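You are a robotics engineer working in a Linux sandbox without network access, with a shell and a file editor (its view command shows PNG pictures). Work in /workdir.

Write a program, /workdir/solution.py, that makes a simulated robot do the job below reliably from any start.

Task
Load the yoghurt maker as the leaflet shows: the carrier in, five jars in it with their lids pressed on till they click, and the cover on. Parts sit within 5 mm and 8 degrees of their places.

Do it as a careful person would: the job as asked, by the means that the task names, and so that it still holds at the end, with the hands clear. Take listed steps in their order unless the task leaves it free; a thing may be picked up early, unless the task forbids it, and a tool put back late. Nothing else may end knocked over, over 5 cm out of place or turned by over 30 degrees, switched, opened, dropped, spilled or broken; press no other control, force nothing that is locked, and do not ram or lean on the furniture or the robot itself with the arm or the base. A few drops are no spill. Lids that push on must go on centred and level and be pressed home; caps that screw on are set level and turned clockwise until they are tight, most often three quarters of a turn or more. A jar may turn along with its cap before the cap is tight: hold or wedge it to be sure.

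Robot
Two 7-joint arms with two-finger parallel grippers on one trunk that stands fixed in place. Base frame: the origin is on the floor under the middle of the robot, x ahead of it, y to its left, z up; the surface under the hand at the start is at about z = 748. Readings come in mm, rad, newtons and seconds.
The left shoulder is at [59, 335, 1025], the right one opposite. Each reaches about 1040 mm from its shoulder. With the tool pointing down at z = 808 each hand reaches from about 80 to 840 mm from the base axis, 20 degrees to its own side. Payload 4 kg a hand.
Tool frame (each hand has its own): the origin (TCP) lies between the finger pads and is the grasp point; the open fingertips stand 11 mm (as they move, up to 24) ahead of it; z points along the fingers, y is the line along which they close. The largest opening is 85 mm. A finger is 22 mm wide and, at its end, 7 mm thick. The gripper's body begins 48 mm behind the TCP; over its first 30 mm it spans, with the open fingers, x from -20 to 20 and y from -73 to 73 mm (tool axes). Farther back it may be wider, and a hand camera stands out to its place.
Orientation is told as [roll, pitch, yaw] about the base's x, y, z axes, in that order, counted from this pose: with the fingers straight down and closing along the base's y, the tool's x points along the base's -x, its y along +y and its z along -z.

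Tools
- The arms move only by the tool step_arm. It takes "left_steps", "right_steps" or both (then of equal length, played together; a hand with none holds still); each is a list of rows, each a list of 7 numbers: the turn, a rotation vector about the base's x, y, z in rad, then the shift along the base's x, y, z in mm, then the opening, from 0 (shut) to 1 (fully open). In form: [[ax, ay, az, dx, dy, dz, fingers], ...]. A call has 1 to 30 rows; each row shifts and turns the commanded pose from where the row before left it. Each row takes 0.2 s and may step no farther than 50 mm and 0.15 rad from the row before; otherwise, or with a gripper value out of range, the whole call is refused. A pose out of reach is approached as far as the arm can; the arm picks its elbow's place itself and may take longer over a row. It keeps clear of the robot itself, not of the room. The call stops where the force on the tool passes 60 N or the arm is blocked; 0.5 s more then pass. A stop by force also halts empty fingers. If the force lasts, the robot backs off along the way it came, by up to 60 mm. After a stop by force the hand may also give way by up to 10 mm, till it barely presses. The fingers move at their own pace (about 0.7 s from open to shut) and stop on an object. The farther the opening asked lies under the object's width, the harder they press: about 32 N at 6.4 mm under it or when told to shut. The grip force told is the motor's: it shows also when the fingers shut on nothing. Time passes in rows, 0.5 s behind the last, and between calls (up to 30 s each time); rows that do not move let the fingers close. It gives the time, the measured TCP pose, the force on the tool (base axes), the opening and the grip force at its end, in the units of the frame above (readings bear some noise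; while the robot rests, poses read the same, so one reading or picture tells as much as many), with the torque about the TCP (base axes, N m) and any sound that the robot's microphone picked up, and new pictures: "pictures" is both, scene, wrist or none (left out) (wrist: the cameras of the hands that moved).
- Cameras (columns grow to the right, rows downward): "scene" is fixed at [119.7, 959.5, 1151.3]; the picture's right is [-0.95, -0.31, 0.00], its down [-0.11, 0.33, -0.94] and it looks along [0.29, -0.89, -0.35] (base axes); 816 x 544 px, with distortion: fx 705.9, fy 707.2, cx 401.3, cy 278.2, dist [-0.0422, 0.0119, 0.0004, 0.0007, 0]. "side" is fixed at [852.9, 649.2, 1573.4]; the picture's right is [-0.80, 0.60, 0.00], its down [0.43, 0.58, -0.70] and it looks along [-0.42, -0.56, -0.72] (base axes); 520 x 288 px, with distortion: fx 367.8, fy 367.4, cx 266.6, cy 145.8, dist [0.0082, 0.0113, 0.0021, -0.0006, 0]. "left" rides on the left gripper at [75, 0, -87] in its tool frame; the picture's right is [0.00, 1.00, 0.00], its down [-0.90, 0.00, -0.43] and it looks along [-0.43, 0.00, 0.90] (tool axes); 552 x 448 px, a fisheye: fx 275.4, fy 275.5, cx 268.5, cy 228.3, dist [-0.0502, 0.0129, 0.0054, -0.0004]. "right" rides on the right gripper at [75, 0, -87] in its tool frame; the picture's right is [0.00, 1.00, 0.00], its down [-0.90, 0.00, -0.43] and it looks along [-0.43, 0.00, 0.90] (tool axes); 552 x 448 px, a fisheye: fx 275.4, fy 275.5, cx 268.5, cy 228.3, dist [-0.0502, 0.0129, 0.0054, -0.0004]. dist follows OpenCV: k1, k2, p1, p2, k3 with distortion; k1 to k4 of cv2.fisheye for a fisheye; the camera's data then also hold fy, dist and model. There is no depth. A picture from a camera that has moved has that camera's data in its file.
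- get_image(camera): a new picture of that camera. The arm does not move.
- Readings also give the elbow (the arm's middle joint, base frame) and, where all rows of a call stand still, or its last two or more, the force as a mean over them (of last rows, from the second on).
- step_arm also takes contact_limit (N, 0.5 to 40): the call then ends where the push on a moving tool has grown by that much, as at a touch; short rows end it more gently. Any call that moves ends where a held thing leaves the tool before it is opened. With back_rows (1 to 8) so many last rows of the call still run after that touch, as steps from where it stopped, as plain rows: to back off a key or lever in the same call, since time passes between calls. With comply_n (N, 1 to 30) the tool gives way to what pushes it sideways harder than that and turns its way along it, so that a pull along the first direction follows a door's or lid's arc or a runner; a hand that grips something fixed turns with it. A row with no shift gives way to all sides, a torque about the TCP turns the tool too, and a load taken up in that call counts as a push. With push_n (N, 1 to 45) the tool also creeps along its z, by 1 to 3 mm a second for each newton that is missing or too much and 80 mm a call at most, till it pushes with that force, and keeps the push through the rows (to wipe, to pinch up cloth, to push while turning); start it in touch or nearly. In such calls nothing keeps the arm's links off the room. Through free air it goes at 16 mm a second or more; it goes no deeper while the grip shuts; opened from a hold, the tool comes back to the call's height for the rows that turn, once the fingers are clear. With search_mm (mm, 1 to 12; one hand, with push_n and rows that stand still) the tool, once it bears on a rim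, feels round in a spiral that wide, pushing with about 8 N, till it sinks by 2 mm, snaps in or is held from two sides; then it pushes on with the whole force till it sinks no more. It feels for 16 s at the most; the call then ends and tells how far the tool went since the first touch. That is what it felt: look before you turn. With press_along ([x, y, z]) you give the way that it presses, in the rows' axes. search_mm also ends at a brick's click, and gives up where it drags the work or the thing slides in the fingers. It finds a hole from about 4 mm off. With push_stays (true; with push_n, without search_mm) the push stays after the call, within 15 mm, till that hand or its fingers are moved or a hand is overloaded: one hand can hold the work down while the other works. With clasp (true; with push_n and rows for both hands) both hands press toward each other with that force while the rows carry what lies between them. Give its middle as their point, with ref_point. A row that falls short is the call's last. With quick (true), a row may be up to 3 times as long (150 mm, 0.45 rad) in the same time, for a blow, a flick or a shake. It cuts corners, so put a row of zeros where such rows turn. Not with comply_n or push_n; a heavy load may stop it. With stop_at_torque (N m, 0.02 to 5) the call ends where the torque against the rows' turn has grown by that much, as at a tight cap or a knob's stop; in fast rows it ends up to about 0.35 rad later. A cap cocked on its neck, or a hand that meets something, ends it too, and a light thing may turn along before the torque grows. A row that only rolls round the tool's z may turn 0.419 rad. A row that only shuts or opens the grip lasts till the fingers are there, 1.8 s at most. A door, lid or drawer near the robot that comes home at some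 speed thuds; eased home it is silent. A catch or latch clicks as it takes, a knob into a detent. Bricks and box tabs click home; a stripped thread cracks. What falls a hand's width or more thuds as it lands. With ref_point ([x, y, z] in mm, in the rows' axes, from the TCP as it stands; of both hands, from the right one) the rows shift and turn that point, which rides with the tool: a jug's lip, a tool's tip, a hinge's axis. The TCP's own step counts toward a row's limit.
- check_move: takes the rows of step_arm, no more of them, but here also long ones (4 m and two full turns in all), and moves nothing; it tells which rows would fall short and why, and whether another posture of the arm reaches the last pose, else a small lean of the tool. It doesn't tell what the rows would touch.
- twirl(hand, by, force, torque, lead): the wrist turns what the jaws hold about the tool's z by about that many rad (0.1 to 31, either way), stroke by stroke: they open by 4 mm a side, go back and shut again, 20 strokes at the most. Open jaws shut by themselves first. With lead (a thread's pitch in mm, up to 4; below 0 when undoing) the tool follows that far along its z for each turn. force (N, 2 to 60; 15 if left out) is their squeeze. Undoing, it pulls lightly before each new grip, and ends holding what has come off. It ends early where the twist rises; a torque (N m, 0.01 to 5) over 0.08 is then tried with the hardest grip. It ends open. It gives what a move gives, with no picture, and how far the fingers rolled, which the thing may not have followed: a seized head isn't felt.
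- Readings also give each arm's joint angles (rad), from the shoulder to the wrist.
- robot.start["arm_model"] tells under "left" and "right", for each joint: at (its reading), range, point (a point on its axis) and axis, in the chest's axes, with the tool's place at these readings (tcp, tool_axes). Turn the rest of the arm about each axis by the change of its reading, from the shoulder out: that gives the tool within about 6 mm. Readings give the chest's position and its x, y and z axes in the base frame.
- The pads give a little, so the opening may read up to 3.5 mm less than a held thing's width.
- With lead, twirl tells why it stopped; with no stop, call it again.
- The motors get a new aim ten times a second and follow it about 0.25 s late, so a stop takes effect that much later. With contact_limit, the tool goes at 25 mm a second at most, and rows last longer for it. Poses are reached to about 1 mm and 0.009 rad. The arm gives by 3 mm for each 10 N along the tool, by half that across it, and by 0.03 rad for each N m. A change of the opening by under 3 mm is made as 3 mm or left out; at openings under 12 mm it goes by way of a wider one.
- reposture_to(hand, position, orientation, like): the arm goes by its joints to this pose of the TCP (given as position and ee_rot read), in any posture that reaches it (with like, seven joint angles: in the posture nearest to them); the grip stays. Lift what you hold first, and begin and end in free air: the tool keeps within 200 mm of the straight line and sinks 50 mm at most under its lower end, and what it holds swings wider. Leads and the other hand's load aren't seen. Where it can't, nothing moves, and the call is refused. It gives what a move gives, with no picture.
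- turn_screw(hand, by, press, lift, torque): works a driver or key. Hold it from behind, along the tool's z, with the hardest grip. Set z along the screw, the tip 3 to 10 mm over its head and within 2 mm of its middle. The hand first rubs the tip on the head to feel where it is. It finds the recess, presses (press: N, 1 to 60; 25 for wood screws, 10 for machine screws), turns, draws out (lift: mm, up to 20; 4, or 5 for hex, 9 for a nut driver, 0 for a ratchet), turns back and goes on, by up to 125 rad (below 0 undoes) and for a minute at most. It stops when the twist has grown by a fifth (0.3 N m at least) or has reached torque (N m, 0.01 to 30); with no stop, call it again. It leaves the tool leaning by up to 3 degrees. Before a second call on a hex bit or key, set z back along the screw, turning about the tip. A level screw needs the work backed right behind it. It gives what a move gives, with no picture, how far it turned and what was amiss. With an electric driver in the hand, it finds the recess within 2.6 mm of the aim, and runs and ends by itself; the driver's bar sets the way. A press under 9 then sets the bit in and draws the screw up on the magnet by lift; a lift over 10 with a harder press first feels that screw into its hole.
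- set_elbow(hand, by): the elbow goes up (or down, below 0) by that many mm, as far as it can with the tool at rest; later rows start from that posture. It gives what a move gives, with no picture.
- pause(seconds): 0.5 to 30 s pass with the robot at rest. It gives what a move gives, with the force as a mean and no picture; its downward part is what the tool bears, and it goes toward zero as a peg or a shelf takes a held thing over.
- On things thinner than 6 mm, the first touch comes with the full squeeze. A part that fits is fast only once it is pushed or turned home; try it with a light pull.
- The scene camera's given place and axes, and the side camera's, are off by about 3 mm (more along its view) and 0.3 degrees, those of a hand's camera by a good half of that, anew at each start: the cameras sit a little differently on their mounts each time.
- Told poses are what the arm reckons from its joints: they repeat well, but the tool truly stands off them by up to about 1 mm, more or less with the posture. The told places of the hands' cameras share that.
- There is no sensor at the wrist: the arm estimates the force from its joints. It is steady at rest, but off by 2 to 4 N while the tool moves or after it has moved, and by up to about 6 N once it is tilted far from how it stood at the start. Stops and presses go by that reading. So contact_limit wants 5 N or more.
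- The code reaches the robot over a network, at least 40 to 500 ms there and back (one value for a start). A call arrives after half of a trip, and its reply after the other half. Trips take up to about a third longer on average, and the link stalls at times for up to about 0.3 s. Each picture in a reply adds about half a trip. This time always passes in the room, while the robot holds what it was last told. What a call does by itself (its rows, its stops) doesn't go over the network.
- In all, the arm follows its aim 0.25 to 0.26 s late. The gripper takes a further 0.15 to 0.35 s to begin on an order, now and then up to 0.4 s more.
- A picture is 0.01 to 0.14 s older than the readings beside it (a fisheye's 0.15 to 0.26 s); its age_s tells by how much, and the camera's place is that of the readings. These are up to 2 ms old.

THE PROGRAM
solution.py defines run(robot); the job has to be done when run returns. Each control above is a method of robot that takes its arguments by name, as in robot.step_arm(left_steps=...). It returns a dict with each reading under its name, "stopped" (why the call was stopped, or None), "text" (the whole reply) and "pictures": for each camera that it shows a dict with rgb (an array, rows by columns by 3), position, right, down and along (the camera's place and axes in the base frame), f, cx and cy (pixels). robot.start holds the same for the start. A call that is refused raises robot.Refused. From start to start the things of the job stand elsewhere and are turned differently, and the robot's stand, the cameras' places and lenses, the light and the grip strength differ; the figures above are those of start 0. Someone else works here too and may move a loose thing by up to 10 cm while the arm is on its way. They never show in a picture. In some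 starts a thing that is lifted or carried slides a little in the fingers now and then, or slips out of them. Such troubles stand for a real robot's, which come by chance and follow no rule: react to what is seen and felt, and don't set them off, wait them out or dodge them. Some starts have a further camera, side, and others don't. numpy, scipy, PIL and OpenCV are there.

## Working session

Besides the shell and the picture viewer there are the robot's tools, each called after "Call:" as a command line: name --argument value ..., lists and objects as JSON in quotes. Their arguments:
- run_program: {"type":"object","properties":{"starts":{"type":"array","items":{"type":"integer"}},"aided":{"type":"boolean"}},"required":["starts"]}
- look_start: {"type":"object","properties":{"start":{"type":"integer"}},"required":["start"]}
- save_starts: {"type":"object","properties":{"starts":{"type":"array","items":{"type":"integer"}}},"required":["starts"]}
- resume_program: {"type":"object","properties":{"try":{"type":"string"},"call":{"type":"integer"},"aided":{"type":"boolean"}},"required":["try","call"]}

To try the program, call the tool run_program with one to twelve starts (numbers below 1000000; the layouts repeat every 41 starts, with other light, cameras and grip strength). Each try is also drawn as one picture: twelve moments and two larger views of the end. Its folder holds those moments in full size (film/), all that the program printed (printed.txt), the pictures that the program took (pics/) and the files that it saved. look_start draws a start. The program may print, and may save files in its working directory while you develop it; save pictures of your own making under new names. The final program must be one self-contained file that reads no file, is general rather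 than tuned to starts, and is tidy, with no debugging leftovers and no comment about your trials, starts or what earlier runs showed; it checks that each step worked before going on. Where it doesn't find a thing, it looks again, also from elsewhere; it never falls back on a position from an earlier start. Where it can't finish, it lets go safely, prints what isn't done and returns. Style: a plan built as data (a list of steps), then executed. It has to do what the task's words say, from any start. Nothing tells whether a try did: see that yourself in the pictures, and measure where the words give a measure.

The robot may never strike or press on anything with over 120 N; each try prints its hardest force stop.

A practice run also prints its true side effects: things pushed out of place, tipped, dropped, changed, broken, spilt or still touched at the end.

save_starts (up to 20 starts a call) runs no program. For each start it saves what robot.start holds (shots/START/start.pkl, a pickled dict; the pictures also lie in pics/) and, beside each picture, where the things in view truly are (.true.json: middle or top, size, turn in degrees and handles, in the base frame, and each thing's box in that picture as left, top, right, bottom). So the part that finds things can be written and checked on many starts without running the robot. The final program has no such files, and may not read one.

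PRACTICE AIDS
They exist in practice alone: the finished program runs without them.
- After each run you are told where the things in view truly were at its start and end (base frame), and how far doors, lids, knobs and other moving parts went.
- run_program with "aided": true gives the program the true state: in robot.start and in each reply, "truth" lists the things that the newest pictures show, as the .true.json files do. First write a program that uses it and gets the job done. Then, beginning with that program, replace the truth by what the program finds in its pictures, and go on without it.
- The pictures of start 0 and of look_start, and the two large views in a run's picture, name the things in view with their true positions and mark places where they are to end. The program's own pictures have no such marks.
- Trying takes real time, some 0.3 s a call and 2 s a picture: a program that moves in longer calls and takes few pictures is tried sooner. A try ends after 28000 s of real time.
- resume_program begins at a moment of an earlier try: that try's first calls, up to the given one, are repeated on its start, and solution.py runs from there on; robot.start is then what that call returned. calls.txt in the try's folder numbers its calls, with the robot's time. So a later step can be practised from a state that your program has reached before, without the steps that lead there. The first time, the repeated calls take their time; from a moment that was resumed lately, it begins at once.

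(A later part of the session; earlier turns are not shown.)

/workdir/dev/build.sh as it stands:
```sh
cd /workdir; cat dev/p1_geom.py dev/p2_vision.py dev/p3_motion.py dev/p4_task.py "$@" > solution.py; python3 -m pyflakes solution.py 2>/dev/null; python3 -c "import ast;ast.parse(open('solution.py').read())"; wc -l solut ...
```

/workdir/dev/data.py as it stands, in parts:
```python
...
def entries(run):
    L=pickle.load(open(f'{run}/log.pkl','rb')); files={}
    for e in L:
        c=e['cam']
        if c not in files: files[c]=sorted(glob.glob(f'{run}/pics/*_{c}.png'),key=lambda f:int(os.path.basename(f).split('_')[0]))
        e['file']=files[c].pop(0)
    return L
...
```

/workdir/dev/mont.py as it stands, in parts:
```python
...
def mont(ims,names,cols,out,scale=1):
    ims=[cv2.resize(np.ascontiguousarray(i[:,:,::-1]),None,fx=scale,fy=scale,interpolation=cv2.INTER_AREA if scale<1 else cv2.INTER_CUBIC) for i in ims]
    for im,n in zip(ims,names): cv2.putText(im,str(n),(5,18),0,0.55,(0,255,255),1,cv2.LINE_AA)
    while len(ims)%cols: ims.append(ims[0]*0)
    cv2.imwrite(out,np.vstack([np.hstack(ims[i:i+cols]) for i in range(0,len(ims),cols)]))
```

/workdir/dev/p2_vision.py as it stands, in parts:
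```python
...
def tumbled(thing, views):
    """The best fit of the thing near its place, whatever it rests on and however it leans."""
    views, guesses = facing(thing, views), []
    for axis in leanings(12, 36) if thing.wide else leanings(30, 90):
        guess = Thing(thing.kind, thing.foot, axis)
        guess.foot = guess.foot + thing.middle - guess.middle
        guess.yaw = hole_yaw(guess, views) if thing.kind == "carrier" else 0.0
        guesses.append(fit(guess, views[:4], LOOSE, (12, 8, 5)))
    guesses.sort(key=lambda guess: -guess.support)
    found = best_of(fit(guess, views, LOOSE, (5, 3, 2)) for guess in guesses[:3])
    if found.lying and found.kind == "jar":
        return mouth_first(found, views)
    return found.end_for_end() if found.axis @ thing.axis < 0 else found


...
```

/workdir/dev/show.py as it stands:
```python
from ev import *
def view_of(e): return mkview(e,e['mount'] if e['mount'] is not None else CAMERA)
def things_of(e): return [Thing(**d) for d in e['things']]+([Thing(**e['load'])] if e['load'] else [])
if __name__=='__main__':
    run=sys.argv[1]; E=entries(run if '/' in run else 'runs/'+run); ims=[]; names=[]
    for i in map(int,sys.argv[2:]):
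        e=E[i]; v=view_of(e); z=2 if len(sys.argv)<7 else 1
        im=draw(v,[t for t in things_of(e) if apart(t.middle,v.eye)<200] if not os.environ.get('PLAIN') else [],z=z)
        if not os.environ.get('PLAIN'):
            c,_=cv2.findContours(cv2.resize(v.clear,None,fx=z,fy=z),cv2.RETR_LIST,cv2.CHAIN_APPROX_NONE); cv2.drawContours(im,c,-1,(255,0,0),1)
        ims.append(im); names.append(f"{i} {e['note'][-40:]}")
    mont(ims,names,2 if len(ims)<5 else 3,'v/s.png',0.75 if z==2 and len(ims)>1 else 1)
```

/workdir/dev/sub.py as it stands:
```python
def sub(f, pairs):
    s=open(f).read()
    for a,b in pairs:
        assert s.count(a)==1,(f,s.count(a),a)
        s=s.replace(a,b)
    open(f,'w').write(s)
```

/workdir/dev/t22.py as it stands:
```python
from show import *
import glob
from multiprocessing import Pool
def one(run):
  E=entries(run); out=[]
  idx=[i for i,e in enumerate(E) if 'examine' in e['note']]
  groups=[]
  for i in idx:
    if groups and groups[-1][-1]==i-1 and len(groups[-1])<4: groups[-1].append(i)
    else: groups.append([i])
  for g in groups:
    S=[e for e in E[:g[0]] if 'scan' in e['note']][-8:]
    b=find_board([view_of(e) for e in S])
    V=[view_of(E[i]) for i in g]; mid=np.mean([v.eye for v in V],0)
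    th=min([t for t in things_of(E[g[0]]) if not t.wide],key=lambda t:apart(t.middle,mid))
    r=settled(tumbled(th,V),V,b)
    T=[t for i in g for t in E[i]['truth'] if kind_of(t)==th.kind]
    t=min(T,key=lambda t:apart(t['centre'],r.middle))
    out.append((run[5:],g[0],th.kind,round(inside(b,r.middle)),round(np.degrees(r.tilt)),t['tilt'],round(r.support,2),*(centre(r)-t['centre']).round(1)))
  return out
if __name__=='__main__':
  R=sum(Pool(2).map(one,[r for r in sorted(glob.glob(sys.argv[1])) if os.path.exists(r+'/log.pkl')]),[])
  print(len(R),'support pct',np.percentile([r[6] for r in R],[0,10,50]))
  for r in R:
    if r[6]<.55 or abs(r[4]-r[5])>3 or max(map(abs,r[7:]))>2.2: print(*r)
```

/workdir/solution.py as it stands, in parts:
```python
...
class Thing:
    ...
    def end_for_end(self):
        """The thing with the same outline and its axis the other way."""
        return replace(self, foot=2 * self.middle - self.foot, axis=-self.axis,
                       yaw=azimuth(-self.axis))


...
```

```bash
cd /workdir && for s in 19 30 4; do echo == $s; grep -v '^    #' runs/027_start$s/dev.txt | sed -n '/STEP flip/,$p' | grep -v 'stock \(jar\|cover\|base\|carrier\)\|stock lid.*tilt [0-9]*/[0-9]\?[0-9]$\|set_down\|^ load\|^ seat\|^ press\|STEP' | cut -c1-125; done; grep -B5 'UPSIDE' runs/027_start30/dev.txt | grep '#' | cut -c1-100
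```

```text
== 19
 take lid right lean 50 take 48 give 66 merit 14.4 from [597 -203 760] to [616 -171 788]
  fit confirm<take lid pic21 s0.73 moved [-2.5 1.7 0.0] err [-2.7 -0.4 0.5] tilt 0/0
  fit confirm<take lid pic22 s0.54 moved [0.9 -1.0 0.0] err [-1.8 -1.4 0.5] tilt 0/0
  let go at [615.0 -171.3 789.3]
  examined lid [-0.00 -1.00 0.00] err [-0.3 -1.7 0.5] tilt 90/90
 take lid right lean 50 take -66 give -12 merit 12.3 from [615 -158 788] to [616 -164 760]
  fit confirm<take lid pic27 s0.82 moved [-0.7 -1.1 0.0] err [-1.0 -2.8 0.5] tilt 90/90
  let go at [615.3 -164.3 763.1]
  stock lid [618 -165 760] s0.69 err [0.5 -1.2 0.5] tilt 0/180
  fit confirm<upside_down lid pic36 s0.44 moved [3.0 -0.2 0.0] err [3.5 -1.4 0.5] tilt 0/180
  UPSIDE DOWN True
 take lid right lean 50 take -12 give 66 merit 14.4 from [621 -165 760] to [616 -171 788]
  fit confirm<take lid pic37 s0.47 moved [-6.0 -0.3 0.0] err [-2.5 -2.7 0.5] tilt 0/180
  fit confirm<take lid pic38 s0.66 moved [1.4 1.5 0.0] err [-1.1 -1.3 0.5] tilt 0/180
  let go at [615.4 -171.8 788.7]
  examined lid [-0.01 -1.00 0.00] err [-0.4 -1.5 -0.5] tilt 90/90
 take lid right lean 50 take -66 give -12 merit 12.2 from [614 -157 788] to [616 -164 760]
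  fit confirm<take lid pic43 s0.84 moved [-0.3 -0.3 0.0] err [-0.7 -1.7 -0.5] tilt 90/90
  let go at [616.1 -164.1 761.3]
  fit confirm<upside_down lid pic44 s0.68 moved [3.6 -0.4 0.0] err [1.8 -0.5 0.5] tilt 0/0
  UPSIDE DOWN False
  fit confirm<load jar pic45 s0.63 moved [0.3 0.0 0.0] err [0.9 0.3 0.0] tilt 0/0
 take lid left lean 26 take -41 give -12 merit 14.5 from [620 -164 760] to [796 172 841]
  fit confirm<take lid pic46 s0.74 moved [-0.1 0.0 0.0] err [1.7 -0.4 0.5] tilt 0/0
  fit confirm<take lid pic47 s0.75 moved [-1.2 -0.1 0.0] err [0.5 -0.5 0.5] tilt 0/0
  let go at [796.0 172.6 841.5]
  fit confirm<verify lid pic48 s0.51 moved [0.6 0.2 0.0] err [0.5 0.5 -0.5] tilt 0/0
== 30
 take lid right lean -34 take 0 give 66 merit 7.8 from [388 -326 748] to [446 -131 788]
  fit confirm<take lid pic31 s0.82 moved [-0.3 0.3 0.0] err [0.6 0.7 0.5] tilt 0/0
  fit confirm<take lid pic32 s0.73 moved [-1.0 -0.4 0.0] err [-0.4 0.2 0.5] tilt 0/0
  let go at [446.2 -132.4 787.6]
  examined lid [-0.00 1.00 0.00] err [0.1 1.0 -0.5] tilt 90/90
 take lid right lean 50 take 66 give 72 merit 14.2 from [468 -145 788] to [486 -138 760]
  fit confirm<take lid pic37 s0.89 moved [0.7 0.3 0.0] err [0.8 1.4 -0.5] tilt 90/90
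  let go at [486.2 -139.0 760.9]
  stock lid [486 -139 760] s0.76 err [0.3 -0.3 0.5] tilt 0/180
  fit confirm<upside_down lid pic46 s0.44 moved [-0.3 -0.2 0.0] err [0.0 -0.5 0.5] tilt 0/180
  UPSIDE DOWN True
 take lid right lean 50 take 72 give 66 merit 14.1 from [486 -139 760] to [486 -144 788]
  fit confirm<take lid pic47 s0.39 moved [-0.2 0.1 0.0] err [-0.2 -0.4 0.5] tilt 0/180
  fit confirm<take lid pic48 s0.93 moved [0.4 0.1 0.0] err [0.3 -0.2 0.5] tilt 0/180
  let go at [486.7 -143.7 788.6]
  examined lid [-0.00 -1.00 0.00] err [-0.2 0.3 -0.5] tilt 90/90
 take lid right lean 50 take -78 give 72 merit 11.5 from [483 -129 788] to [486 -137 760]
  fit confirm<take lid pic53 s0.81 moved [0.1 0.9 0.0] err [-0.2 1.2 -0.5] tilt 90/90
  let go at [485.9 -137.5 760.1]
  fit confirm<upside_down lid pic54 s0.80 moved [-0.4 -1.0 0.0] err [-0.5 0.4 0.5] tilt 0/0
  UPSIDE DOWN False
  fit confirm<load jar pic55 s0.80 moved [-0.5 -0.7 0.0] err [-0.5 0.4 0.0] tilt 0/0
 take lid left lean 18 take -47 give -12 merit 14.7 from [486 -139 760] to [589 198 841]
  fit confirm<take lid pic56 s0.77 moved [0.5 -0.6 0.0] err [0.0 -0.1 0.5] tilt 0/0
  fit confirm<take lid pic57 s0.73 moved [-0.2 -0.4 0.0] err [-0.1 -0.5 0.5] tilt 0/0
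  let go at [590.1 198.5 841.3]
  fit confirm<verify lid pic58 s0.45 moved [0.9 1.6 0.0] err [-0.6 0.9 -0.5] tilt 0/0
== 4
 take lid right lean 50 take -48 give 78 merit 12.6 from [519 -344 760] to [611 -242 788]
  fit confirm<take lid pic21 s0.81 moved [0.2 0.5 0.0] err [-0.6 1.1 0.5] tilt 0/0
  fit confirm<take lid pic22 s0.69 moved [-0.3 0.3 0.0] err [-0.9 1.4 0.5] tilt 0/0
  let go at [611.1 -242.2 789.7]
  examined lid [0.00 -1.00 0.00] err [-0.4 -0.5 0.5] tilt 90/90
 take lid right lean 50 take -66 give -12 merit 14.3 from [620 -229 788] to [611 -235 760]
  fit confirm<take lid pic27 s0.91 moved [0.1 -0.1 0.0] err [-0.4 -0.6 0.5] tilt 90/90
  let go at [611.5 -234.5 761.3]
  stock lid [611 -235 760] s0.76 err [-0.9 -0.1 0.5] tilt 0/180
  fit confirm<upside_down lid pic36 s0.42 moved [2.6 1.4 0.0] err [1.6 1.3 0.5] tilt 0/180
  UPSIDE DOWN True
 take lid right lean 50 take -24 give 78 merit 12.6 from [614 -234 760] to [611 -242 788]
  fit confirm<take lid pic37 s0.46 moved [-4.8 -0.7 0.0] err [-3.1 0.6 0.5] tilt 0/180
  fit confirm<take lid pic38 s0.90 moved [2.6 -0.1 0.0] err [-0.6 0.5 0.5] tilt 0/180
  let go at [611.2 -241.5 789.0]
  examined lid [0.02 -1.00 0.00] err [-0.2 0.0 -0.5] tilt 90/90
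 take lid right lean 50 take -89 give -12 merit 14.3 from [609 -227 788] to [611 -235 760]
  fit confirm<take lid pic43 s0.87 moved [1.1 1.7 0.0] err [0.9 1.8 -0.5] tilt 90/90
  let go at [610.9 -234.2 758.9]
  fit confirm<upside_down lid pic44 s0.67 moved [0.8 0.9 0.0] err [0.6 1.7 0.5] tilt 0/0
  UPSIDE DOWN False
  fit confirm<load jar pic45 s0.86 moved [1.1 0.6 0.0] err [-0.5 0.0 0.0] tilt 0/0
 take lid right lean 26 take 9 give 14 merit 14.2 from [612 -233 760] to [742 33 841]
  fit confirm<take lid pic46 s0.78 moved [-0.2 -0.3 0.0] err [-0.6 1.4 0.5] tilt 0/0
  fit confirm<take lid pic47 s0.70 moved [0.1 -0.9 0.0] err [-0.4 0.5 0.5] tilt 0/0
  let go at [741.7 33.1 841.5]
  fit confirm<verify lid pic48 s0.46 moved [0.5 0.5 0.0] err [-0.0 1.5 -0.5] tilt 0/0
    #159 t333 step l n2  [485.3 -137.7 903.2] F[-0 1 1] gap 0.0 q[0.6 0.7 -0.5 1.4 0.5 0.8 -0.3]  
    #160 t334 step l n2  [487.4 -141.8 901.5] F[-1 1 2] gap 0.0 q[0.6 0.7 -0.5 1.4 0.5 0.8 -0.3]  
    #161 t341 step l n30 {'contact_limit': 7} [487.5 -141.7 841.8] F[-0 -0 2] gap 0.0 q[0.6 0.8 -0.4
    #162 t347 step l n25 {'contact_limit': 7} [487.6 -142.0 792.2] F[-1 0 3] gap 0.0 q[0.6 0.9 -0.4 
    #163 t348 step l n4  [487.6 -141.5 902.8] F[-0 2 0] gap 0.0 q[0.6 0.7 -0.5 1.4 0.5 0.8 -0.4]  
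    #217 t470 step l n2  [487.6 -140.3 902.6] F[-0 1 1] gap 0.0 q[0.5 0.8 -0.5 1.4 0.5 0.8 -0.4]  
    #218 t476 step l n30 {'contact_limit': 7} [487.4 -140.0 842.7] F[-1 0 2] gap 0.0 q[0.6 0.8 -0.5 
    #219 t482 step l n25 {'contact_limit': 7} [487.6 -140.5 801.3] F[0 0 3] gap 0.0 q[0.6 0.9 -0.4 1
    #220 t484 step l n5 {'contact_limit': 7} [488.1 -141.0 801.3] F[-1 1 3] gap 0.0 q[0.6 0.9 -0.4 1
    #221 t485 step l n4  [487.3 -140.6 902.6] F[-0 1 2] gap 0.0 q[0.6 0.7 -0.5 1.4 0.5 0.8 -0.4]  
```

```bash
cd /workdir && time python3 dev/t22.py 'runs/01[5-7]*' | cut -c1-120; python3 - <<'EOF'
import sys; sys.path.insert(0,'dev')
from show import *
E=entries('runs/027_start30'); ims=[];n=[]
for i in (46,48,53,54):
    v=view_of(E[i]); ims.append(v.im); n.append(str(i)+' '+E[i]['note'].split('/')[-3])
mont(ims,n,4,'v/s.png',0.6)
EOF
```

```text
99 support pct [0.    0.538 0.67 ]
016_start115 149 lid 26 0 0 0.0 -99.4 37.5 0.5
016_start30 33 jar -26 163 17 0.36 -0.6 0.3 0.3
016_start79 33 jar -47 90 90 0.54 0.4 -0.9 1.0
016_start80 50 jar 162 27 0 0.28 -103.8 -39.9 5.2
016_start80 62 jar 151 24 0 0.28 -117.6 -39.8 3.9
016_start80 84 jar 151 25 0 0.29 -117.8 -40.2 5.1
016_start80 106 jar 152 24 0 0.28 -117.6 -39.9 4.4
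016_start80 184 jar 153 26 0 0.28 -48.4 -59.9 5.1
016_start80 206 jar 153 26 0 0.28 -48.2 -59.6 4.7
017_start115 38 jar -61 90 90 0.53 1.3 0.4 0.0
017_start80 34 jar 6 0 0 0.52 -0.4 1.2 0.0
017_start87 63 lid -1 0 0 0.74 -2.7 1.1 0.5
real	0m48.388s
user	1m23.405s
sys	0m3.863s
```

View /workdir/v/s.png

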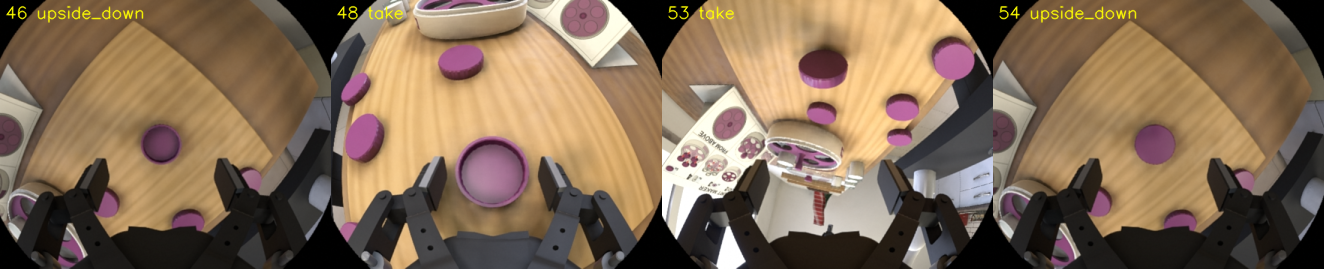

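```bash
cd /workdir && python3 - <<'EOF'
import sys,re; sys.path.insert(0,'dev')
from sub import sub
sub('dev/p2_vision.py',[
('''    return found.end_for_end() if found.axis @ thing.axis < 0 else found
''','''    return found.end_for_end() if found.lying and found.axis @ thing.axis < 0 else found
''')])
EOF
python3 dev/t22.py 'runs/016_start30'; python3 dev/t22.py 'runs/02[57]*'; sh dev/build.sh; awk 'length>100' solution.py; md5sum solution.py; cp solution.py dev/solution_028.py; mkdir -p dev/bak7; cp dev/p?_*.py dev/bak7/
```

```text
2 support pct [0.66  0.676 0.74 ]
18 support pct [0.46  0.594 0.675]
025_start19 17 jar -57 90 90 0.46 1.2 -0.4 1.0
025_start9 45 jar 125 90 90 0.67 -0.7 3.5 1.0
1424 solution.py
d947cee08e9e349f9628aa86d994b77b  solution.py
```

Call:
run_program --starts '[3053,2058]'

```text
start 3053: the program ran to its end; ended at 881 s after 482 calls; force stops 0; side effects: none; picture: runs/028_start3053/film.png
truly, at the start (base frame, mm): yoghurt maker base middle [745.0, 137.0, 789.0], turned -90.0 degrees; jar carrier middle [749.0, -118.0, 785.0], turned -90.0 degrees; yoghurt jar middle [558.0, 618.0, 774.0], turned -179.0 degrees; yoghurt jar middle [573.0, 426.0, 794.0], turned -90.0 degrees; yoghurt jar middle [538.0, 351.0, 794.0], turned 113.0 degrees; yoghurt jar middle [533.0, 272.0, 794.0], turned -178.0 degrees; yoghurt jar middle [573.0, 177.0, 794.0], turned -90.0 degrees; maker cover middle [745.0, 402.0, 801.0], turned -90.0 degrees; yoghurt lid middle [573.0, 95.0, 767.0], turned -90.0 degrees; yoghurt lid middle [526.0, -69.0, 767.0], turned 172.0 degrees; yoghurt lid middle [526.0, -321.0, 755.0], turned 113.0 degrees; yoghurt lid middle [597.0, -201.0, 767.0], turned -29.0 degrees; yoghurt lid middle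 [613.0, -313.0, 755.0], turned 75.0 degrees; bamboo board middle [695.0, 137.0, 754.0], turned -90.0 degrees
truly, at the end (base frame, mm): yoghurt maker base middle [745.0, 137.0, 789.0], turned -90.0 degrees; jar carrier middle [742.0, 137.0, 827.0], turned -90.0 degrees; yoghurt jar middle [679.0, 138.0, 816.0], turned 12.0 degrees; yoghurt jar middle [724.0, 197.0, 816.0], turned -162.0 degrees; yoghurt jar middle [791.0, 101.0, 816.0], turned 5.0 degrees; yoghurt jar middle [723.0, 79.0, 816.0], turned -177.0 degrees; yoghurt jar middle [791.0, 173.0, 816.0], turned -32.0 degrees; maker cover middle [744.0, 137.0, 851.0], turned -103.0 degrees; yoghurt lid middle [791.0, 101.0, 848.0], turned -79.0 degrees; yoghurt lid middle [679.0, 138.0, 848.0], turned -147.0 degrees; yoghurt lid middle [724.0, 197.0, 848.0], turned 78.0 degrees; yoghurt lid middle [791.0, 173.0, 848.0], turned -11.0 degrees; yoghurt lid middle [723.0, 79.0, 848.0], turned 87.0 degrees

start 2058: the program ran to its end; ended at 1063 s after 546 calls; force stops 0; side effects: none; picture: runs/028_start2058/film.png
truly, at the start (base frame, mm): yoghurt maker base middle [592.0, 33.0, 789.0], turned -91.0 degrees; jar carrier middle [618.0, -222.0, 785.0], turned -97.0 degrees; yoghurt jar middle [433.0, 487.0, 782.0], turned 126.0 degrees; yoghurt jar middle [397.0, 380.0, 794.0], turned -179.0 degrees; yoghurt jar middle [425.0, 302.0, 794.0], turned 90.0 degrees; yoghurt jar middle [421.0, 158.0, 794.0], turned -91.0 degrees; yoghurt jar middle [383.0, 59.0, 794.0], turned 28.0 degrees; maker cover middle [596.0, 278.0, 801.0], turned 81.0 degrees; yoghurt lid middle [381.0, -28.0, 767.0], turned -84.0 degrees; yoghurt lid middle [415.0, -125.0, 767.0], turned -53.0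 degrees; yoghurt lid middle [462.0, -423.0, 755.0], turned 16.0 degrees; yoghurt lid middle [442.0, -218.0, 767.0], turned -6.0 degrees; yoghurt lid middle [435.0, -336.0, 767.0], turned 27.0 degrees; bamboo board middle [542.0, 33.0, 754.0], turned -91.0 degrees; yoghurt maker leaflet middle [885.0, 62.0, 881.0], turned -86.0 degrees
truly, at the end (base frame, mm): yoghurt maker base middle [592.0, 33.0, 789.0], turned -91.0 degrees; jar carrier middle [593.0, 32.0, 827.0], turned -91.0 degrees; yoghurt jar middle [529.0, 33.0, 816.0], turned 65.0 degrees; yoghurt jar middle [642.0, -5.0, 816.0], turned -168.0 degrees; yoghurt jar middle [573.0, -28.0, 816.0], turned -166.0 degrees; yoghurt jar middle [643.0, 69.0, 816.0], turned -107.0 degrees; yoghurt jar middle [574.0, 92.0, 816.0], turned -46.0 degrees; maker cover middle [591.0, 34.0, 851.0], turned 58.0 degrees; yoghurt lid middle [573.0, -28.0, 848.0], turned -120.0 degrees; yoghurt lid middle [643.0, 69.0, 848.0], turned -67.0 degrees; yoghurt lid middle [529.0, 33.0, 848.0], turned -34.0 degrees; yoghurt lid middle [574.0, 92.0, 848.0], turned 68.0 degrees; yoghurt lid middle [642.0, -5.0, 848.0], turned 26.0 degrees
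carrier in: the carrier sits askew
lid 3 pressed on: it slipped out of the fingers
lid 3 pressed on: it slipped out of the fingers
```

Call:
run_program --starts '[4052,4053,4054,4056,4057,4058,4019,4023,4027,4031,4035,4039]'

```text
start 4052: the program ran to its end; ended at 676 s after 369 calls; force stops 0; side effects: none; picture: runs/029_start4052/film.png
truly, at the start (base frame, mm): yoghurt maker base middle [653.0, 140.0, 789.0], turned -90.0 degrees; jar carrier middle [658.0, -115.0, 785.0], turned -90.0 degrees; yoghurt jar middle [481.0, 512.0, 794.0], turned -90.0 degrees; yoghurt jar middle [481.0, 429.0, 794.0], turned -90.0 degrees; yoghurt jar middle [476.0, 357.0, 794.0], turned -12.0 degrees; yoghurt jar middle [481.0, 263.0, 794.0], turned -90.0 degrees; yoghurt jar middle [481.0, 180.0, 794.0], turned -90.0 degrees; maker cover middle [653.0, 405.0, 801.0], turned -90.0 degrees; yoghurt lid middle [481.0, 98.0, 767.0], turned -90.0 degrees; yoghurt lid middle [481.0, 15.0, 767.0], turned -90.0 degrees; yoghurt lid middle [456.0, -65.0, 767.0], turned 4.0 degrees; yoghurt lid middle [517.0, -156.0, 767.0], turned 1.0 degrees; yoghurt lid middle [506.0, -314.0, 755.0], turned 22.0 degrees; bamboo board middle [603.0, 140.0, 754.0], turned -90.0 degrees
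truly, at the end (base frame, mm): yoghurt maker base middle [653.0, 140.0, 789.0], turned -90.0 degrees; jar carrier middle [654.0, 140.0, 827.0], turned -89.0 degrees; yoghurt jar middle [705.0, 105.0, 816.0], turned 175.0 degrees; yoghurt jar middle [634.0, 199.0, 816.0], turned 163.0 degrees; yoghurt jar middle [704.0, 179.0, 816.0], turned -9.0 degrees; yoghurt jar middle [591.0, 140.0, 816.0], turned -31.0 degrees; yoghurt jar middle [636.0, 80.0, 816.0], turned -80.0 degrees; maker cover middle [653.0, 141.0, 851.0], turned -115.0 degrees; yoghurt lid middle [634.0, 199.0, 848.0], turned -162.0 degrees; yoghurt lid middle [704.0, 179.0, 848.0], turned -115.0 degrees; yoghurt lid middle [705.0, 105.0, 848.0], turned 19.0 degrees; yoghurt lid middle [636.0, 80.0, 848.0], turned 14.0 degrees; yoghurt lid middle [591.0, 139.0, 849.0], turned 12.0 degrees

start 4053: the program ran to its end; ended at 953 s after 451 calls; force stops 0; side effects: none; picture: runs/029_start4053/film.png
truly, at the start (base frame, mm): yoghurt maker base middle [591.0, 89.0, 789.0], turned -91.0 degrees; jar carrier middle [593.0, -166.0, 785.0], turned -91.0 degrees; yoghurt jar middle [523.0, 533.0, 788.0], turned -60.0 degrees; yoghurt jar middle [431.0, 364.0, 794.0], turned -34.0 degrees; yoghurt jar middle [394.0, 534.0, 788.0], turned 46.0 degrees; yoghurt jar middle [386.0, 229.0, 794.0], turned 3.0 degrees; yoghurt jar middle [419.0, 132.0, 794.0], turned -91.0 degrees; maker cover middle [594.0, 354.0, 801.0], turned -91.0 degrees; yoghurt lid middle [418.0, 50.0, 767.0], turned -91.0 degrees; yoghurt lid middle [417.0, -33.0, 767.0], turned -91.0 degrees; yoghurt lid middle [372.0, -117.0, 767.0], turned 38.0 degrees; yoghurt lid middle [450.0, -207.0, 767.0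], turned -98.0 degrees; yoghurt lid middle [417.0, -342.0, 764.0], turned -71.0 degrees; bamboo board middle [541.0, 90.0, 754.0], turned -91.0 degrees
truly, at the end (base frame, mm): yoghurt maker base middle [591.0, 89.0, 789.0], turned -91.0 degrees; jar carrier middle [592.0, 90.0, 827.0], turned -91.0 degrees; yoghurt jar middle [570.0, 32.0, 816.0], turned -52.0 degrees; yoghurt jar middle [642.0, 124.0, 816.0], turned 49.0 degrees; yoghurt jar middle [528.0, 91.0, 816.0], turned -12.0 degrees; yoghurt jar middle [573.0, 151.0, 816.0], turned -106.0 degrees; yoghurt jar middle [641.0, 53.0, 816.0], turned -140.0 degrees; maker cover middle [590.0, 89.0, 851.0], turned -117.0 degrees; yoghurt lid middle [573.0, 151.0, 848.0], turned -174.0 degrees; yoghurt lid middle [641.0, 53.0, 848.0], turned -115.0 degrees; yoghurt lid middle [570.0, 32.0, 848.0], turned -10.0 degrees; yoghurt lid middle [642.0, 124.0, 848.0], turned 0.0 degrees; yoghurt lid middle [528.0, 91.0, 848.0], turned -162.0 degrees

start 4054: the program ran to its end; ended at 877 s after 482 calls; force stops 0; side effects: yoghurt jar broken; spilled 79 ml or g; something was spilt; picture: runs/029_start4054/film.png
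truly, at the start (base frame, mm): yoghurt maker base middle [594.0, 143.0, 789.0], turned -88.0 degrees; jar carrier middle [608.0, -112.0, 785.0], turned -88.0 degrees; yoghurt jar middle [378.0, 581.0, 788.0], turned -30.0 degrees; yoghurt jar middle [475.0, 627.0, 774.0], turned 4.0 degrees; yoghurt jar middle [392.0, 422.0, 794.0], turned 69.0 degrees; yoghurt jar middle [408.0, 252.0, 794.0], turned -112.0 degrees; yoghurt jar middle [421.0, 177.0, 794.0], turned -88.0 degrees; maker cover middle [585.0, 408.0, 801.0], turned -88.0 degrees; yoghurt lid middle [424.0, 95.0, 767.0], turned -88.0 degrees; yoghurt lid middle [427.0, 12.0, 767.0], turned -88.0 degrees; yoghurt lid middle [395.0, -242.0, 767.0], turned 163.0 degrees; yoghurt lid middle [389.0, -156.0, 767.0], turned -4.0 degrees; yoghurt lid middle [508.0, -288.0, 765.0], turned 148.0 degrees; bamboo board middle [544.0, 141.0, 754.0], turned -88.0 degrees
truly, at the end (base frame, mm): yoghurt maker base middle [594.0, 143.0, 789.0], turned -88.0 degrees; jar carrier middle [594.0, 143.0, 827.0], turned -88.0 degrees; yoghurt jar middle [-8537.0, -309.0, -59969.0], turned -36.0 degrees; yoghurt jar middle [574.0, 202.0, 816.0], turned -92.0 degrees; yoghurt jar middle [644.0, 181.0, 816.0], turned 35.0 degrees; yoghurt jar middle [576.0, 83.0, 816.0], turned -171.0 degrees; yoghurt jar middle [646.0, 109.0, 816.0], turned -50.0 degrees; maker cover middle [585.0, 408.0, 801.0], turned -88.0 degrees; yoghurt lid middle [424.0, 95.0, 767.0], turned -88.0 degrees; yoghurt lid middle [427.0, 12.0, 767.0], turned -88.0 degrees; yoghurt lid middle [395.0, -242.0, 767.0], turned 163.0 degrees; yoghurt lid middle [389.0, -156.0, 767.0], turned -4.0 degrees; yoghurt lid middle [508.0, -288.0, 765.0], turned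 148.0 degrees
jar 4 in: it slipped out of the fingers
jar 4 in: it slipped out of the fingers
jar 5 in: no jar is in sight
jar 5 in: no jar is in sight
jar 5 in: no jar is in sight
jar 5 in: no jar is in sight
jar 5 in: no jar is in sight
jar 5 in: no jar is in sight
Not done: jar 5 in; lid 1 pressed on; lid 2 pressed on; lid 3 pressed on; lid 4 pressed on; lid 5 pressed on; cover on

start 4056: the program ran to its end; ended at 760 s after 422 calls; force stops 0; side effects: none; picture: runs/029_start4056/film.png
truly, at the start (base frame, mm): yoghurt maker base middle [651.0, -5.0, 789.0], turned -90.0 degrees; jar carrier middle [658.0, -260.0, 785.0], turned -90.0 degrees; yoghurt jar middle [541.0, 465.0, 774.0], turned 175.0 degrees; yoghurt jar middle [492.0, 292.0, 794.0], turned 21.0 degrees; yoghurt jar middle [477.0, 200.0, 794.0], turned -90.0 degrees; yoghurt jar middle [478.0, 117.0, 794.0], turned -90.0 degrees; yoghurt jar middle [478.0, 34.0, 794.0], turned -90.0 degrees; maker cover middle [648.0, 260.0, 801.0], turned -90.0 degrees; yoghurt lid middle [479.0, -48.0, 767.0], turned -90.0 degrees; yoghurt lid middle [480.0, -131.0, 767.0], turned -90.0 degrees; yoghurt lid middle [565.0, -422.0, 767.0], turned -163.0 degrees; yoghurt lid middle [481.0, -297.0, 767.0], turned -90.0 degrees; yoghurt lid middle [473.0, -394.0, 767.0], turned -53.0 degrees; bamboo board middle [601.0, -5.0, 754.0], turned -90.0 degrees
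truly, at the end (base frame, mm): yoghurt maker base middle [651.0, -5.0, 789.0], turned -90.0 degrees; jar carrier middle [651.0, -5.0, 827.0], turned -90.0 degrees; yoghurt jar middle [588.0, -3.0, 816.0], turned 7.0 degrees; yoghurt jar middle [631.0, -63.0, 816.0], turned 49.0 degrees; yoghurt jar middle [702.0, 32.0, 816.0], turned -66.0 degrees; yoghurt jar middle [700.0, -40.0, 816.0], turned -65.0 degrees; yoghurt jar middle [632.0, 53.0, 816.0], turned -114.0 degrees; maker cover middle [650.0, -4.0, 851.0], turned -115.0 degrees; yoghurt lid middle [632.0, 53.0, 848.0], turned -132.0 degrees; yoghurt lid middle [700.0, -40.0, 848.0], turned -94.0 degrees; yoghurt lid middle [588.0, -3.0, 848.0], turned -179.0 degrees; yoghurt lid middle [702.0, 32.0, 848.0], turned -89.0 degrees; yoghurt lid middle [631.0, -63.0, 848.0], turned -40.0 degrees
lid 5 pressed on: it slipped out of the fingers

start 4057: the program ran to its end; ended at 1126 s after 559 calls; force stops 0; side effects: none; picture: runs/029_start4057/film.png
truly, at the start (base frame, mm): yoghurt maker base middle [544.0, 5.0, 789.0], turned -90.0 degrees; jar carrier middle [545.0, -262.0, 785.0], turned 173.0 degrees; yoghurt jar middle [337.0, 488.0, 774.0], turned 5.0 degrees; yoghurt jar middle [329.0, 329.0, 794.0], turned -54.0 degrees; yoghurt jar middle [373.0, 212.0, 794.0], turned -90.0 degrees; yoghurt jar middle [373.0, 129.0, 794.0], turned -90.0 degrees; yoghurt jar middle [330.0, 39.0, 794.0], turned 15.0 degrees; maker cover middle [546.0, 270.0, 801.0], turned -90.0 degrees; yoghurt lid middle [372.0, -36.0, 767.0], turned -90.0 degrees; yoghurt lid middle [329.0, -208.0, 767.0], turned 84.0 degrees; yoghurt lid middle [408.0, -474.0, 755.0], turned 93.0 degrees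; yoghurt lid middle [371.0, -285.0, 767.0], turned -90.0 degrees; yoghurt lid middle [323.0, -372.0, 767.0], turned 72.0 degrees; bamboo board middle [494.0, 5.0, 754.0], turned -90.0 degrees; yoghurt maker leaflet middle [799.0, -17.0, 881.0], turned -89.0 degrees
truly, at the end (base frame, mm): yoghurt maker base middle [544.0, 5.0, 789.0], turned -90.0 degrees; jar carrier middle [545.0, 5.0, 827.0], turned -162.0 degrees; yoghurt jar middle [483.0, 4.0, 816.0], turned -83.0 degrees; yoghurt jar middle [528.0, 64.0, 816.0], turned 150.0 degrees; yoghurt jar middle [597.0, -32.0, 816.0], turned 167.0 degrees; yoghurt jar middle [596.0, 41.0, 816.0], turned -115.0 degrees; yoghurt jar middle [528.0, -55.0, 816.0], turned 13.0 degrees; maker cover middle [544.0, 6.0, 851.0], turned -118.0 degrees; yoghurt lid middle [596.0, 41.0, 848.0], turned -115.0 degrees; yoghurt lid middle [483.0, 4.0, 848.0], turned 24.0 degrees; yoghurt lid middle [597.0, -32.0, 848.0], turned -124.0 degrees; yoghurt lid middle [528.0, 64.0, 848.0], turned -175.0 degrees; yoghurt lid middle [528.0, -55.0, 848.0], turned 168.0 degrees
jar 4 in: it slipped out of the fingers

start 4058: the program ran to its end; ended at 783 s after 403 calls; force stops 0; side effects: none; picture: runs/029_start4058/film.png
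truly, at the start (base frame, mm): yoghurt maker base middle [613.0, 3.0, 789.0], turned 179.0 degrees; jar carrier middle [594.0, -247.0, 785.0], turned -90.0 degrees; yoghurt jar middle [431.0, 510.0, 782.0], turned -34.0 degrees; yoghurt jar middle [422.0, 380.0, 794.0], turned 84.0 degrees; yoghurt jar middle [370.0, 205.0, 794.0], turned -162.0 degrees; yoghurt jar middle [381.0, 129.0, 794.0], turned 7.0 degrees; yoghurt jar middle [415.0, 47.0, 794.0], turned -90.0 degrees; maker cover middle [586.0, 273.0, 801.0], turned -90.0 degrees; yoghurt lid middle [416.0, -35.0, 767.0], turned -90.0 degrees; yoghurt lid middle [416.0, -118.0, 767.0], turned -90.0 degrees; yoghurt lid middle [387.0, -279.0, 767.0], turned 16.0 degrees; yoghurt lid middle [386.0, -454.0, 755.0], turned -148.0 degrees; yoghurt lid middle [512.0, -403.0, 767.0], turned -49.0 degrees; bamboo board middle [537.0, 8.0, 754.0], turned -90.0 degrees
truly, at the end (base frame, mm): yoghurt maker base middle [613.0, 3.0, 789.0], turned 179.0 degrees; jar carrier middle [614.0, 3.0, 827.0], turned -37.0 degrees; yoghurt jar middle [616.0, 65.0, 816.0], turned 175.0 degrees; yoghurt jar middle [577.0, -47.0, 816.0], turned 53.0 degrees; yoghurt jar middle [556.0, 24.0, 816.0], turned -168.0 degrees; yoghurt jar middle [675.0, 20.0, 816.0], turned -48.0 degrees; yoghurt jar middle [649.0, -47.0, 816.0], turned -48.0 degrees; maker cover middle [613.0, 3.0, 851.0], turned -109.0 degrees; yoghurt lid middle [675.0, 20.0, 848.0], turned -132.0 degrees; yoghurt lid middle [616.0, 65.0, 848.0], turned -48.0 degrees; yoghurt lid middle [577.0, -47.0, 848.0], turned 58.0 degrees; yoghurt lid middle [556.0, 24.0, 848.0], turned 1.0 degrees; yoghurt lid middle [649.0, -47.0, 848.0], turned -32.0 degrees

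start 4019: the program ran to its end; ended at 820 s after 392 calls; force stops 0; side effects: none; picture: runs/029_start4019/film.png
truly, at the start (base frame, mm): yoghurt maker base middle [639.0, 98.0, 789.0], turned -92.0 degrees; jar carrier middle [658.0, -184.0, 785.0], turned 87.0 degrees; yoghurt jar middle [492.0, 553.0, 787.0], turned 67.0 degrees; yoghurt jar middle [475.0, 392.0, 794.0], turned -92.0 degrees; yoghurt jar middle [473.0, 309.0, 794.0], turned -92.0 degrees; yoghurt jar middle [470.0, 226.0, 794.0], turned -92.0 degrees; yoghurt jar middle [468.0, 143.0, 794.0], turned -92.0 degrees; maker cover middle [646.0, 363.0, 801.0], turned -92.0 degrees; yoghurt lid middle [466.0, 61.0, 767.0], turned -92.0 degrees; yoghurt lid middle [464.0, -22.0, 767.0], turned -92.0 degrees; yoghurt lid middle [461.0, -105.0, 767.0], turned -92.0 degrees; yoghurt lid middle [435.0, -198.0, 767.0], turned -48.0 degrees; yoghurt lid middle [479.0, -296.0, 767.0], turned 75.0 degrees; bamboo board middle [589.0, 100.0, 754.0], turned -92.0 degrees
truly, at the end (base frame, mm): yoghurt maker base middle [639.0, 98.0, 789.0], turned -92.0 degrees; jar carrier middle [638.0, 98.0, 827.0], turned 124.0 degrees; yoghurt jar middle [575.0, 100.0, 816.0], turned 119.0 degrees; yoghurt jar middle [689.0, 134.0, 816.0], turned -21.0 degrees; yoghurt jar middle [618.0, 38.0, 816.0], turned -116.0 degrees; yoghurt jar middle [622.0, 158.0, 816.0], turned -93.0 degrees; yoghurt jar middle [688.0, 61.0, 816.0], turned -94.0 degrees; maker cover middle [640.0, 99.0, 851.0], turned -120.0 degrees; yoghurt lid middle [574.0, 100.0, 849.0], turned -104.0 degrees; yoghurt lid middle [618.0, 38.0, 848.0], turned -69.0 degrees; yoghurt lid middle [688.0, 61.0, 848.0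], turned -93.0 degrees; yoghurt lid middle [689.0, 134.0, 848.0], turned 47.0 degrees; yoghurt lid middle [622.0, 158.0, 849.0], turned 98.0 degrees
cover on: the cover is not where it was

start 4023: the program ran to its end; ended at 909 s after 502 calls; force stops 0; side effects: none; picture: runs/029_start4023/film.png
truly, at the start (base frame, mm): yoghurt maker base middle [597.0, -11.0, 789.0], turned -90.0 degrees; jar carrier middle [600.0, -266.0, 785.0], turned -90.0 degrees; yoghurt jar middle [441.0, 454.0, 782.0], turned -49.0 degrees; yoghurt jar middle [427.0, 279.0, 794.0], turned -90.0 degrees; yoghurt jar middle [434.0, 200.0, 794.0], turned 115.0 degrees; yoghurt jar middle [426.0, 113.0, 794.0], turned -90.0 degrees; yoghurt jar middle [444.0, 39.0, 794.0], turned -90.0 degrees; maker cover middle [599.0, 254.0, 801.0], turned -90.0 degrees; yoghurt lid middle [378.0, -51.0, 767.0], turned 75.0 degrees; yoghurt lid middle [424.0, -135.0, 767.0], turned -90.0 degrees; yoghurt lid middle [424.0, -218.0, 767.0], turned -90.0 degrees; yoghurt lid middle [381.0, -317.0, 767.0], turned 84.0 degrees; yoghurt lid middle [461.0, -446.0, 763.0], turned -117.0 degrees; bamboo board middle [547.0, -11.0, 754.0], turned -90.0 degrees
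truly, at the end (base frame, mm): yoghurt maker base middle [597.0, -11.0, 789.0], turned -90.0 degrees; jar carrier middle [598.0, -11.0, 827.0], turned -91.0 degrees; yoghurt jar middle [646.0, -47.0, 816.0], turned -73.0 degrees; yoghurt jar middle [535.0, -10.0, 816.0], turned -174.0 degrees; yoghurt jar middle [580.0, 49.0, 816.0], turned 127.0 degrees; yoghurt jar middle [648.0, 24.0, 816.0], turned -133.0 degrees; yoghurt jar middle [579.0, -70.0, 816.0], turned -54.0 degrees; maker cover middle [597.0, -11.0, 851.0], turned -115.0 degrees; yoghurt lid middle [579.0, -70.0, 848.0], turned 160.0 degrees; yoghurt lid middle [646.0, -47.0, 848.0], turned -139.0 degrees; yoghurt lid middle [648.0, 24.0, 848.0], turned -72.0 degrees; yoghurt lid middle [580.0, 49.0, 848.0], turned 137.0 degrees; yoghurt lid middle [535.0, -9.0, 849.0], turned 43.0 degrees
jar 1 in: it slipped out of the fingers
lid 5 pressed on: it slipped out of the fingers

start 4027: the program ran to its end; ended at 901 s after 452 calls; force stops 0; side effects: none; picture: runs/029_start4027/film.png
truly, at the start (base frame, mm): yoghurt maker base middle [740.0, 90.0, 789.0], turned -90.0 degrees; jar carrier middle [759.0, -190.0, 785.0], turned -92.0 degrees; yoghurt jar middle [630.0, 569.0, 774.0], turned 3.0 degrees; yoghurt jar middle [574.0, 319.0, 794.0], turned 3.0 degrees; yoghurt jar middle [537.0, 552.0, 782.0], turned -76.0 degrees; yoghurt jar middle [590.0, 222.0, 794.0], turned 98.0 degrees; yoghurt jar middle [568.0, 130.0, 794.0], turned -90.0 degrees; maker cover middle [740.0, 355.0, 801.0], turned -90.0 degrees; yoghurt lid middle [568.0, 48.0, 767.0], turned -90.0 degrees; yoghurt lid middle [568.0, -35.0, 767.0], turned -90.0 degrees; yoghurt lid middle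 [568.0, -118.0, 767.0], turned -90.0 degrees; yoghurt lid middle [528.0, -281.0, 767.0], turned -96.0 degrees; yoghurt lid middle [628.0, -338.0, 765.0], turned 10.0 degrees; bamboo board middle [690.0, 90.0, 754.0], turned -90.0 degrees
truly, at the end (base frame, mm): yoghurt maker base middle [740.0, 90.0, 789.0], turned -90.0 degrees; jar carrier middle [740.0, 91.0, 827.0], turned -90.0 degrees; yoghurt jar middle [678.0, 92.0, 816.0], turned -98.0 degrees; yoghurt jar middle [789.0, 54.0, 816.0], turned 5.0 degrees; yoghurt jar middle [721.0, 152.0, 816.0], turned 176.0 degrees; yoghurt jar middle [722.0, 32.0, 816.0], turned 110.0 degrees; yoghurt jar middle [790.0, 127.0, 816.0], turned -126.0 degrees; maker cover middle [740.0, 91.0, 851.0], turned -115.0 degrees; yoghurt lid middle [789.0, 54.0, 848.0], turned -90.0 degrees; yoghurt lid middle [722.0, 32.0, 848.0], turned -66.0 degrees; yoghurt lid middle [790.0, 127.0, 848.0], turned -101.0 degrees; yoghurt lid middle [721.0, 152.0, 848.0], turned -84.0 degrees; yoghurt lid middle [678.0, 92.0, 848.0], turned 90.0 degrees

start 4031: the program ran to its end; ended at 847 s after 455 calls; force stops 0; side effects: none; picture: runs/029_start4031/film.png
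truly, at the start (base frame, mm): yoghurt maker base middle [599.0, 92.0, 789.0], turned -91.0 degrees; jar carrier middle [601.0, -163.0, 785.0], turned -91.0 degrees; yoghurt jar middle [433.0, 393.0, 794.0], turned -106.0 degrees; yoghurt jar middle [510.0, 575.0, 774.0], turned -175.0 degrees; yoghurt jar middle [406.0, 311.0, 794.0], turned 166.0 degrees; yoghurt jar middle [390.0, 233.0, 794.0], turned 9.0 degrees; yoghurt jar middle [427.0, 134.0, 794.0], turned -91.0 degrees; maker cover middle [602.0, 357.0, 801.0], turned -91.0 degrees; yoghurt lid middle [426.0, 52.0, 767.0], turned -91.0 degrees; yoghurt lid middle [402.0, -74.0, 767.0], turned -87.0 degrees; yoghurt lid middle [541.0, -307.0, 767.0], turned 99.0 degrees; yoghurt lid middle [411.0, -372.0, 755.0], turned -150.0 degrees; yoghurt lid middle [452.0, -256.0, 767.0], turned 116.0 degrees; bamboo board middle [549.0, 92.0, 754.0], turned -91.0 degrees
truly, at the end (base frame, mm): yoghurt maker base middle [599.0, 92.0, 789.0], turned -91.0 degrees; jar carrier middle [600.0, 92.0, 827.0], turned -91.0 degrees; yoghurt jar middle [650.0, 56.0, 816.0], turned 145.0 degrees; yoghurt jar middle [538.0, 92.0, 816.0], turned 125.0 degrees; yoghurt jar middle [582.0, 151.0, 816.0], turned 178.0 degrees; yoghurt jar middle [580.0, 32.0, 816.0], turned -52.0 degrees; yoghurt jar middle [650.0, 129.0, 816.0], turned 16.0 degrees; maker cover middle [599.0, 92.0, 851.0], turned -116.0 degrees; yoghurt lid middle [580.0, 32.0, 848.0], turned -31.0 degrees; yoghurt lid middle [650.0, 56.0, 848.0], turned -76.0 degrees; yoghurt lid middle [650.0, 129.0, 848.0], turned 86.0 degrees; yoghurt lid middle [538.0, 92.0, 848.0], turned -127.0 degrees; yoghurt lid middle [582.0, 151.0, 848.0], turned -174.0 degrees
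lid 1 pressed on: the lid is not where it was

start 4035: the program ran to its end; ended at 797 s after 421 calls; force stops 0; side effects: none; picture: runs/029_start4035/film.png
truly, at the start (base frame, mm): yoghurt maker base middle [741.0, -98.0, 789.0], turned -90.0 degrees; jar carrier middle [746.0, -353.0, 785.0], turned -90.0 degrees; yoghurt jar middle [517.0, 349.0, 787.0], turned 115.0 degrees; yoghurt jar middle [654.0, 388.0, 774.0], turned -1.0 degrees; yoghurt jar middle [569.0, 108.0, 794.0], turned -90.0 degrees; yoghurt jar middle [569.0, 25.0, 794.0], turned -90.0 degrees; yoghurt jar middle [569.0, -58.0, 794.0], turned -90.0 degrees; maker cover middle [741.0, 167.0, 801.0], turned -90.0 degrees; yoghurt lid middle [569.0, -140.0, 767.0], turned -90.0 degrees; yoghurt lid middle [569.0, -223.0, 767.0], turned -90.0 degrees; yoghurt lid middle [569.0, -306.0, 767.0], turned -90.0 degrees; yoghurt lid middle [589.0, -431.0, 767.0], turned -72.0 degrees; yoghurt lid middle [612.0, -532.0, 764.0], turned 17.0 degrees; bamboo board middle [691.0, -98.0, 754.0], turned -90.0 degrees
truly, at the end (base frame, mm): yoghurt maker base middle [741.0, -98.0, 789.0], turned -90.0 degrees; jar carrier middle [740.0, -98.0, 827.0], turned -90.0 degrees; yoghurt jar middle [722.0, -38.0, 816.0], turned 36.0 degrees; yoghurt jar middle [678.0, -97.0, 816.0], turned -111.0 degrees; yoghurt jar middle [788.0, -134.0, 816.0], turned 174.0 degrees; yoghurt jar middle [721.0, -157.0, 816.0], turned -78.0 degrees; yoghurt jar middle [790.0, -62.0, 816.0], turned -66.0 degrees; maker cover middle [741.0, -99.0, 851.0], turned -112.0 degrees; yoghurt lid middle [722.0, -38.0, 848.0], turned -102.0 degrees; yoghurt lid middle [790.0, -62.0, 848.0], turned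 -101.0 degrees; yoghurt lid middle [788.0, -134.0, 848.0], turned -102.0 degrees; yoghurt lid middle [721.0, -157.0, 848.0], turned 24.0 degrees; yoghurt lid middle [678.0, -97.0, 848.0], turned 135.0 degrees

start 4039: the program ran to its end; ended at 833 s after 368 calls; force stops 0; side effects: none; picture: runs/029_start4039/film.png
truly, at the start (base frame, mm): yoghurt maker base middle [583.0, 90.0, 789.0], turned -90.0 degrees; jar carrier middle [593.0, -204.0, 785.0], turned 9.0 degrees; yoghurt jar middle [431.0, 496.0, 794.0], turned 94.0 degrees; yoghurt jar middle [410.0, 378.0, 794.0], turned -90.0 degrees; yoghurt jar middle [411.0, 295.0, 794.0], turned -90.0 degrees; yoghurt jar middle [411.0, 212.0, 794.0], turned -90.0 degrees; yoghurt jar middle [411.0, 129.0, 794.0], turned -90.0 degrees; maker cover middle [582.0, 355.0, 801.0], turned -90.0 degrees; yoghurt lid middle [412.0, 47.0, 767.0], turned -90.0 degrees; yoghurt lid middle [380.0, -43.0, 767.0], turned 82.0 degrees; yoghurt lid middle [412.0, -119.0, 767.0], turned -90.0 degrees; yoghurt lid middle [437.0, -201.0, 767.0], turned -88.0 degrees; yoghurt lid middle [413.0, -344.0, 764.0], turned -19.0 degrees; bamboo board middle [533.0, 90.0, 754.0], turned -90.0 degrees; yoghurt maker leaflet middle [878.0, 107.0, 881.0], turned -83.0 degrees
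truly, at the end (base frame, mm): yoghurt maker base middle [583.0, 90.0, 789.0], turned -90.0 degrees; jar carrier middle [584.0, 90.0, 827.0], turned 54.0 degrees; yoghurt jar middle [634.0, 54.0, 816.0], turned 58.0 degrees; yoghurt jar middle [566.0, 29.0, 816.0], turned -114.0 degrees; yoghurt jar middle [523.0, 88.0, 816.0], turned -17.0 degrees; yoghurt jar middle [635.0, 128.0, 816.0], turned -138.0 degrees; yoghurt jar middle [565.0, 149.0, 816.0], turned -162.0 degrees; maker cover middle [584.0, 90.0, 851.0], turned -113.0 degrees; yoghurt lid middle [634.0, 54.0, 848.0], turned 163.0 degrees; yoghurt lid middle [566.0, 29.0, 848.0], turned 59.0 degrees; yoghurt lid middle [565.0, 149.0, 848.0], turned -114.0 degrees; yoghurt lid middle [635.0, 128.0, 849.0], turned 8.0 degrees; yoghurt lid middle [523.0, 88.0, 848.0], turned -112.0 degrees
```

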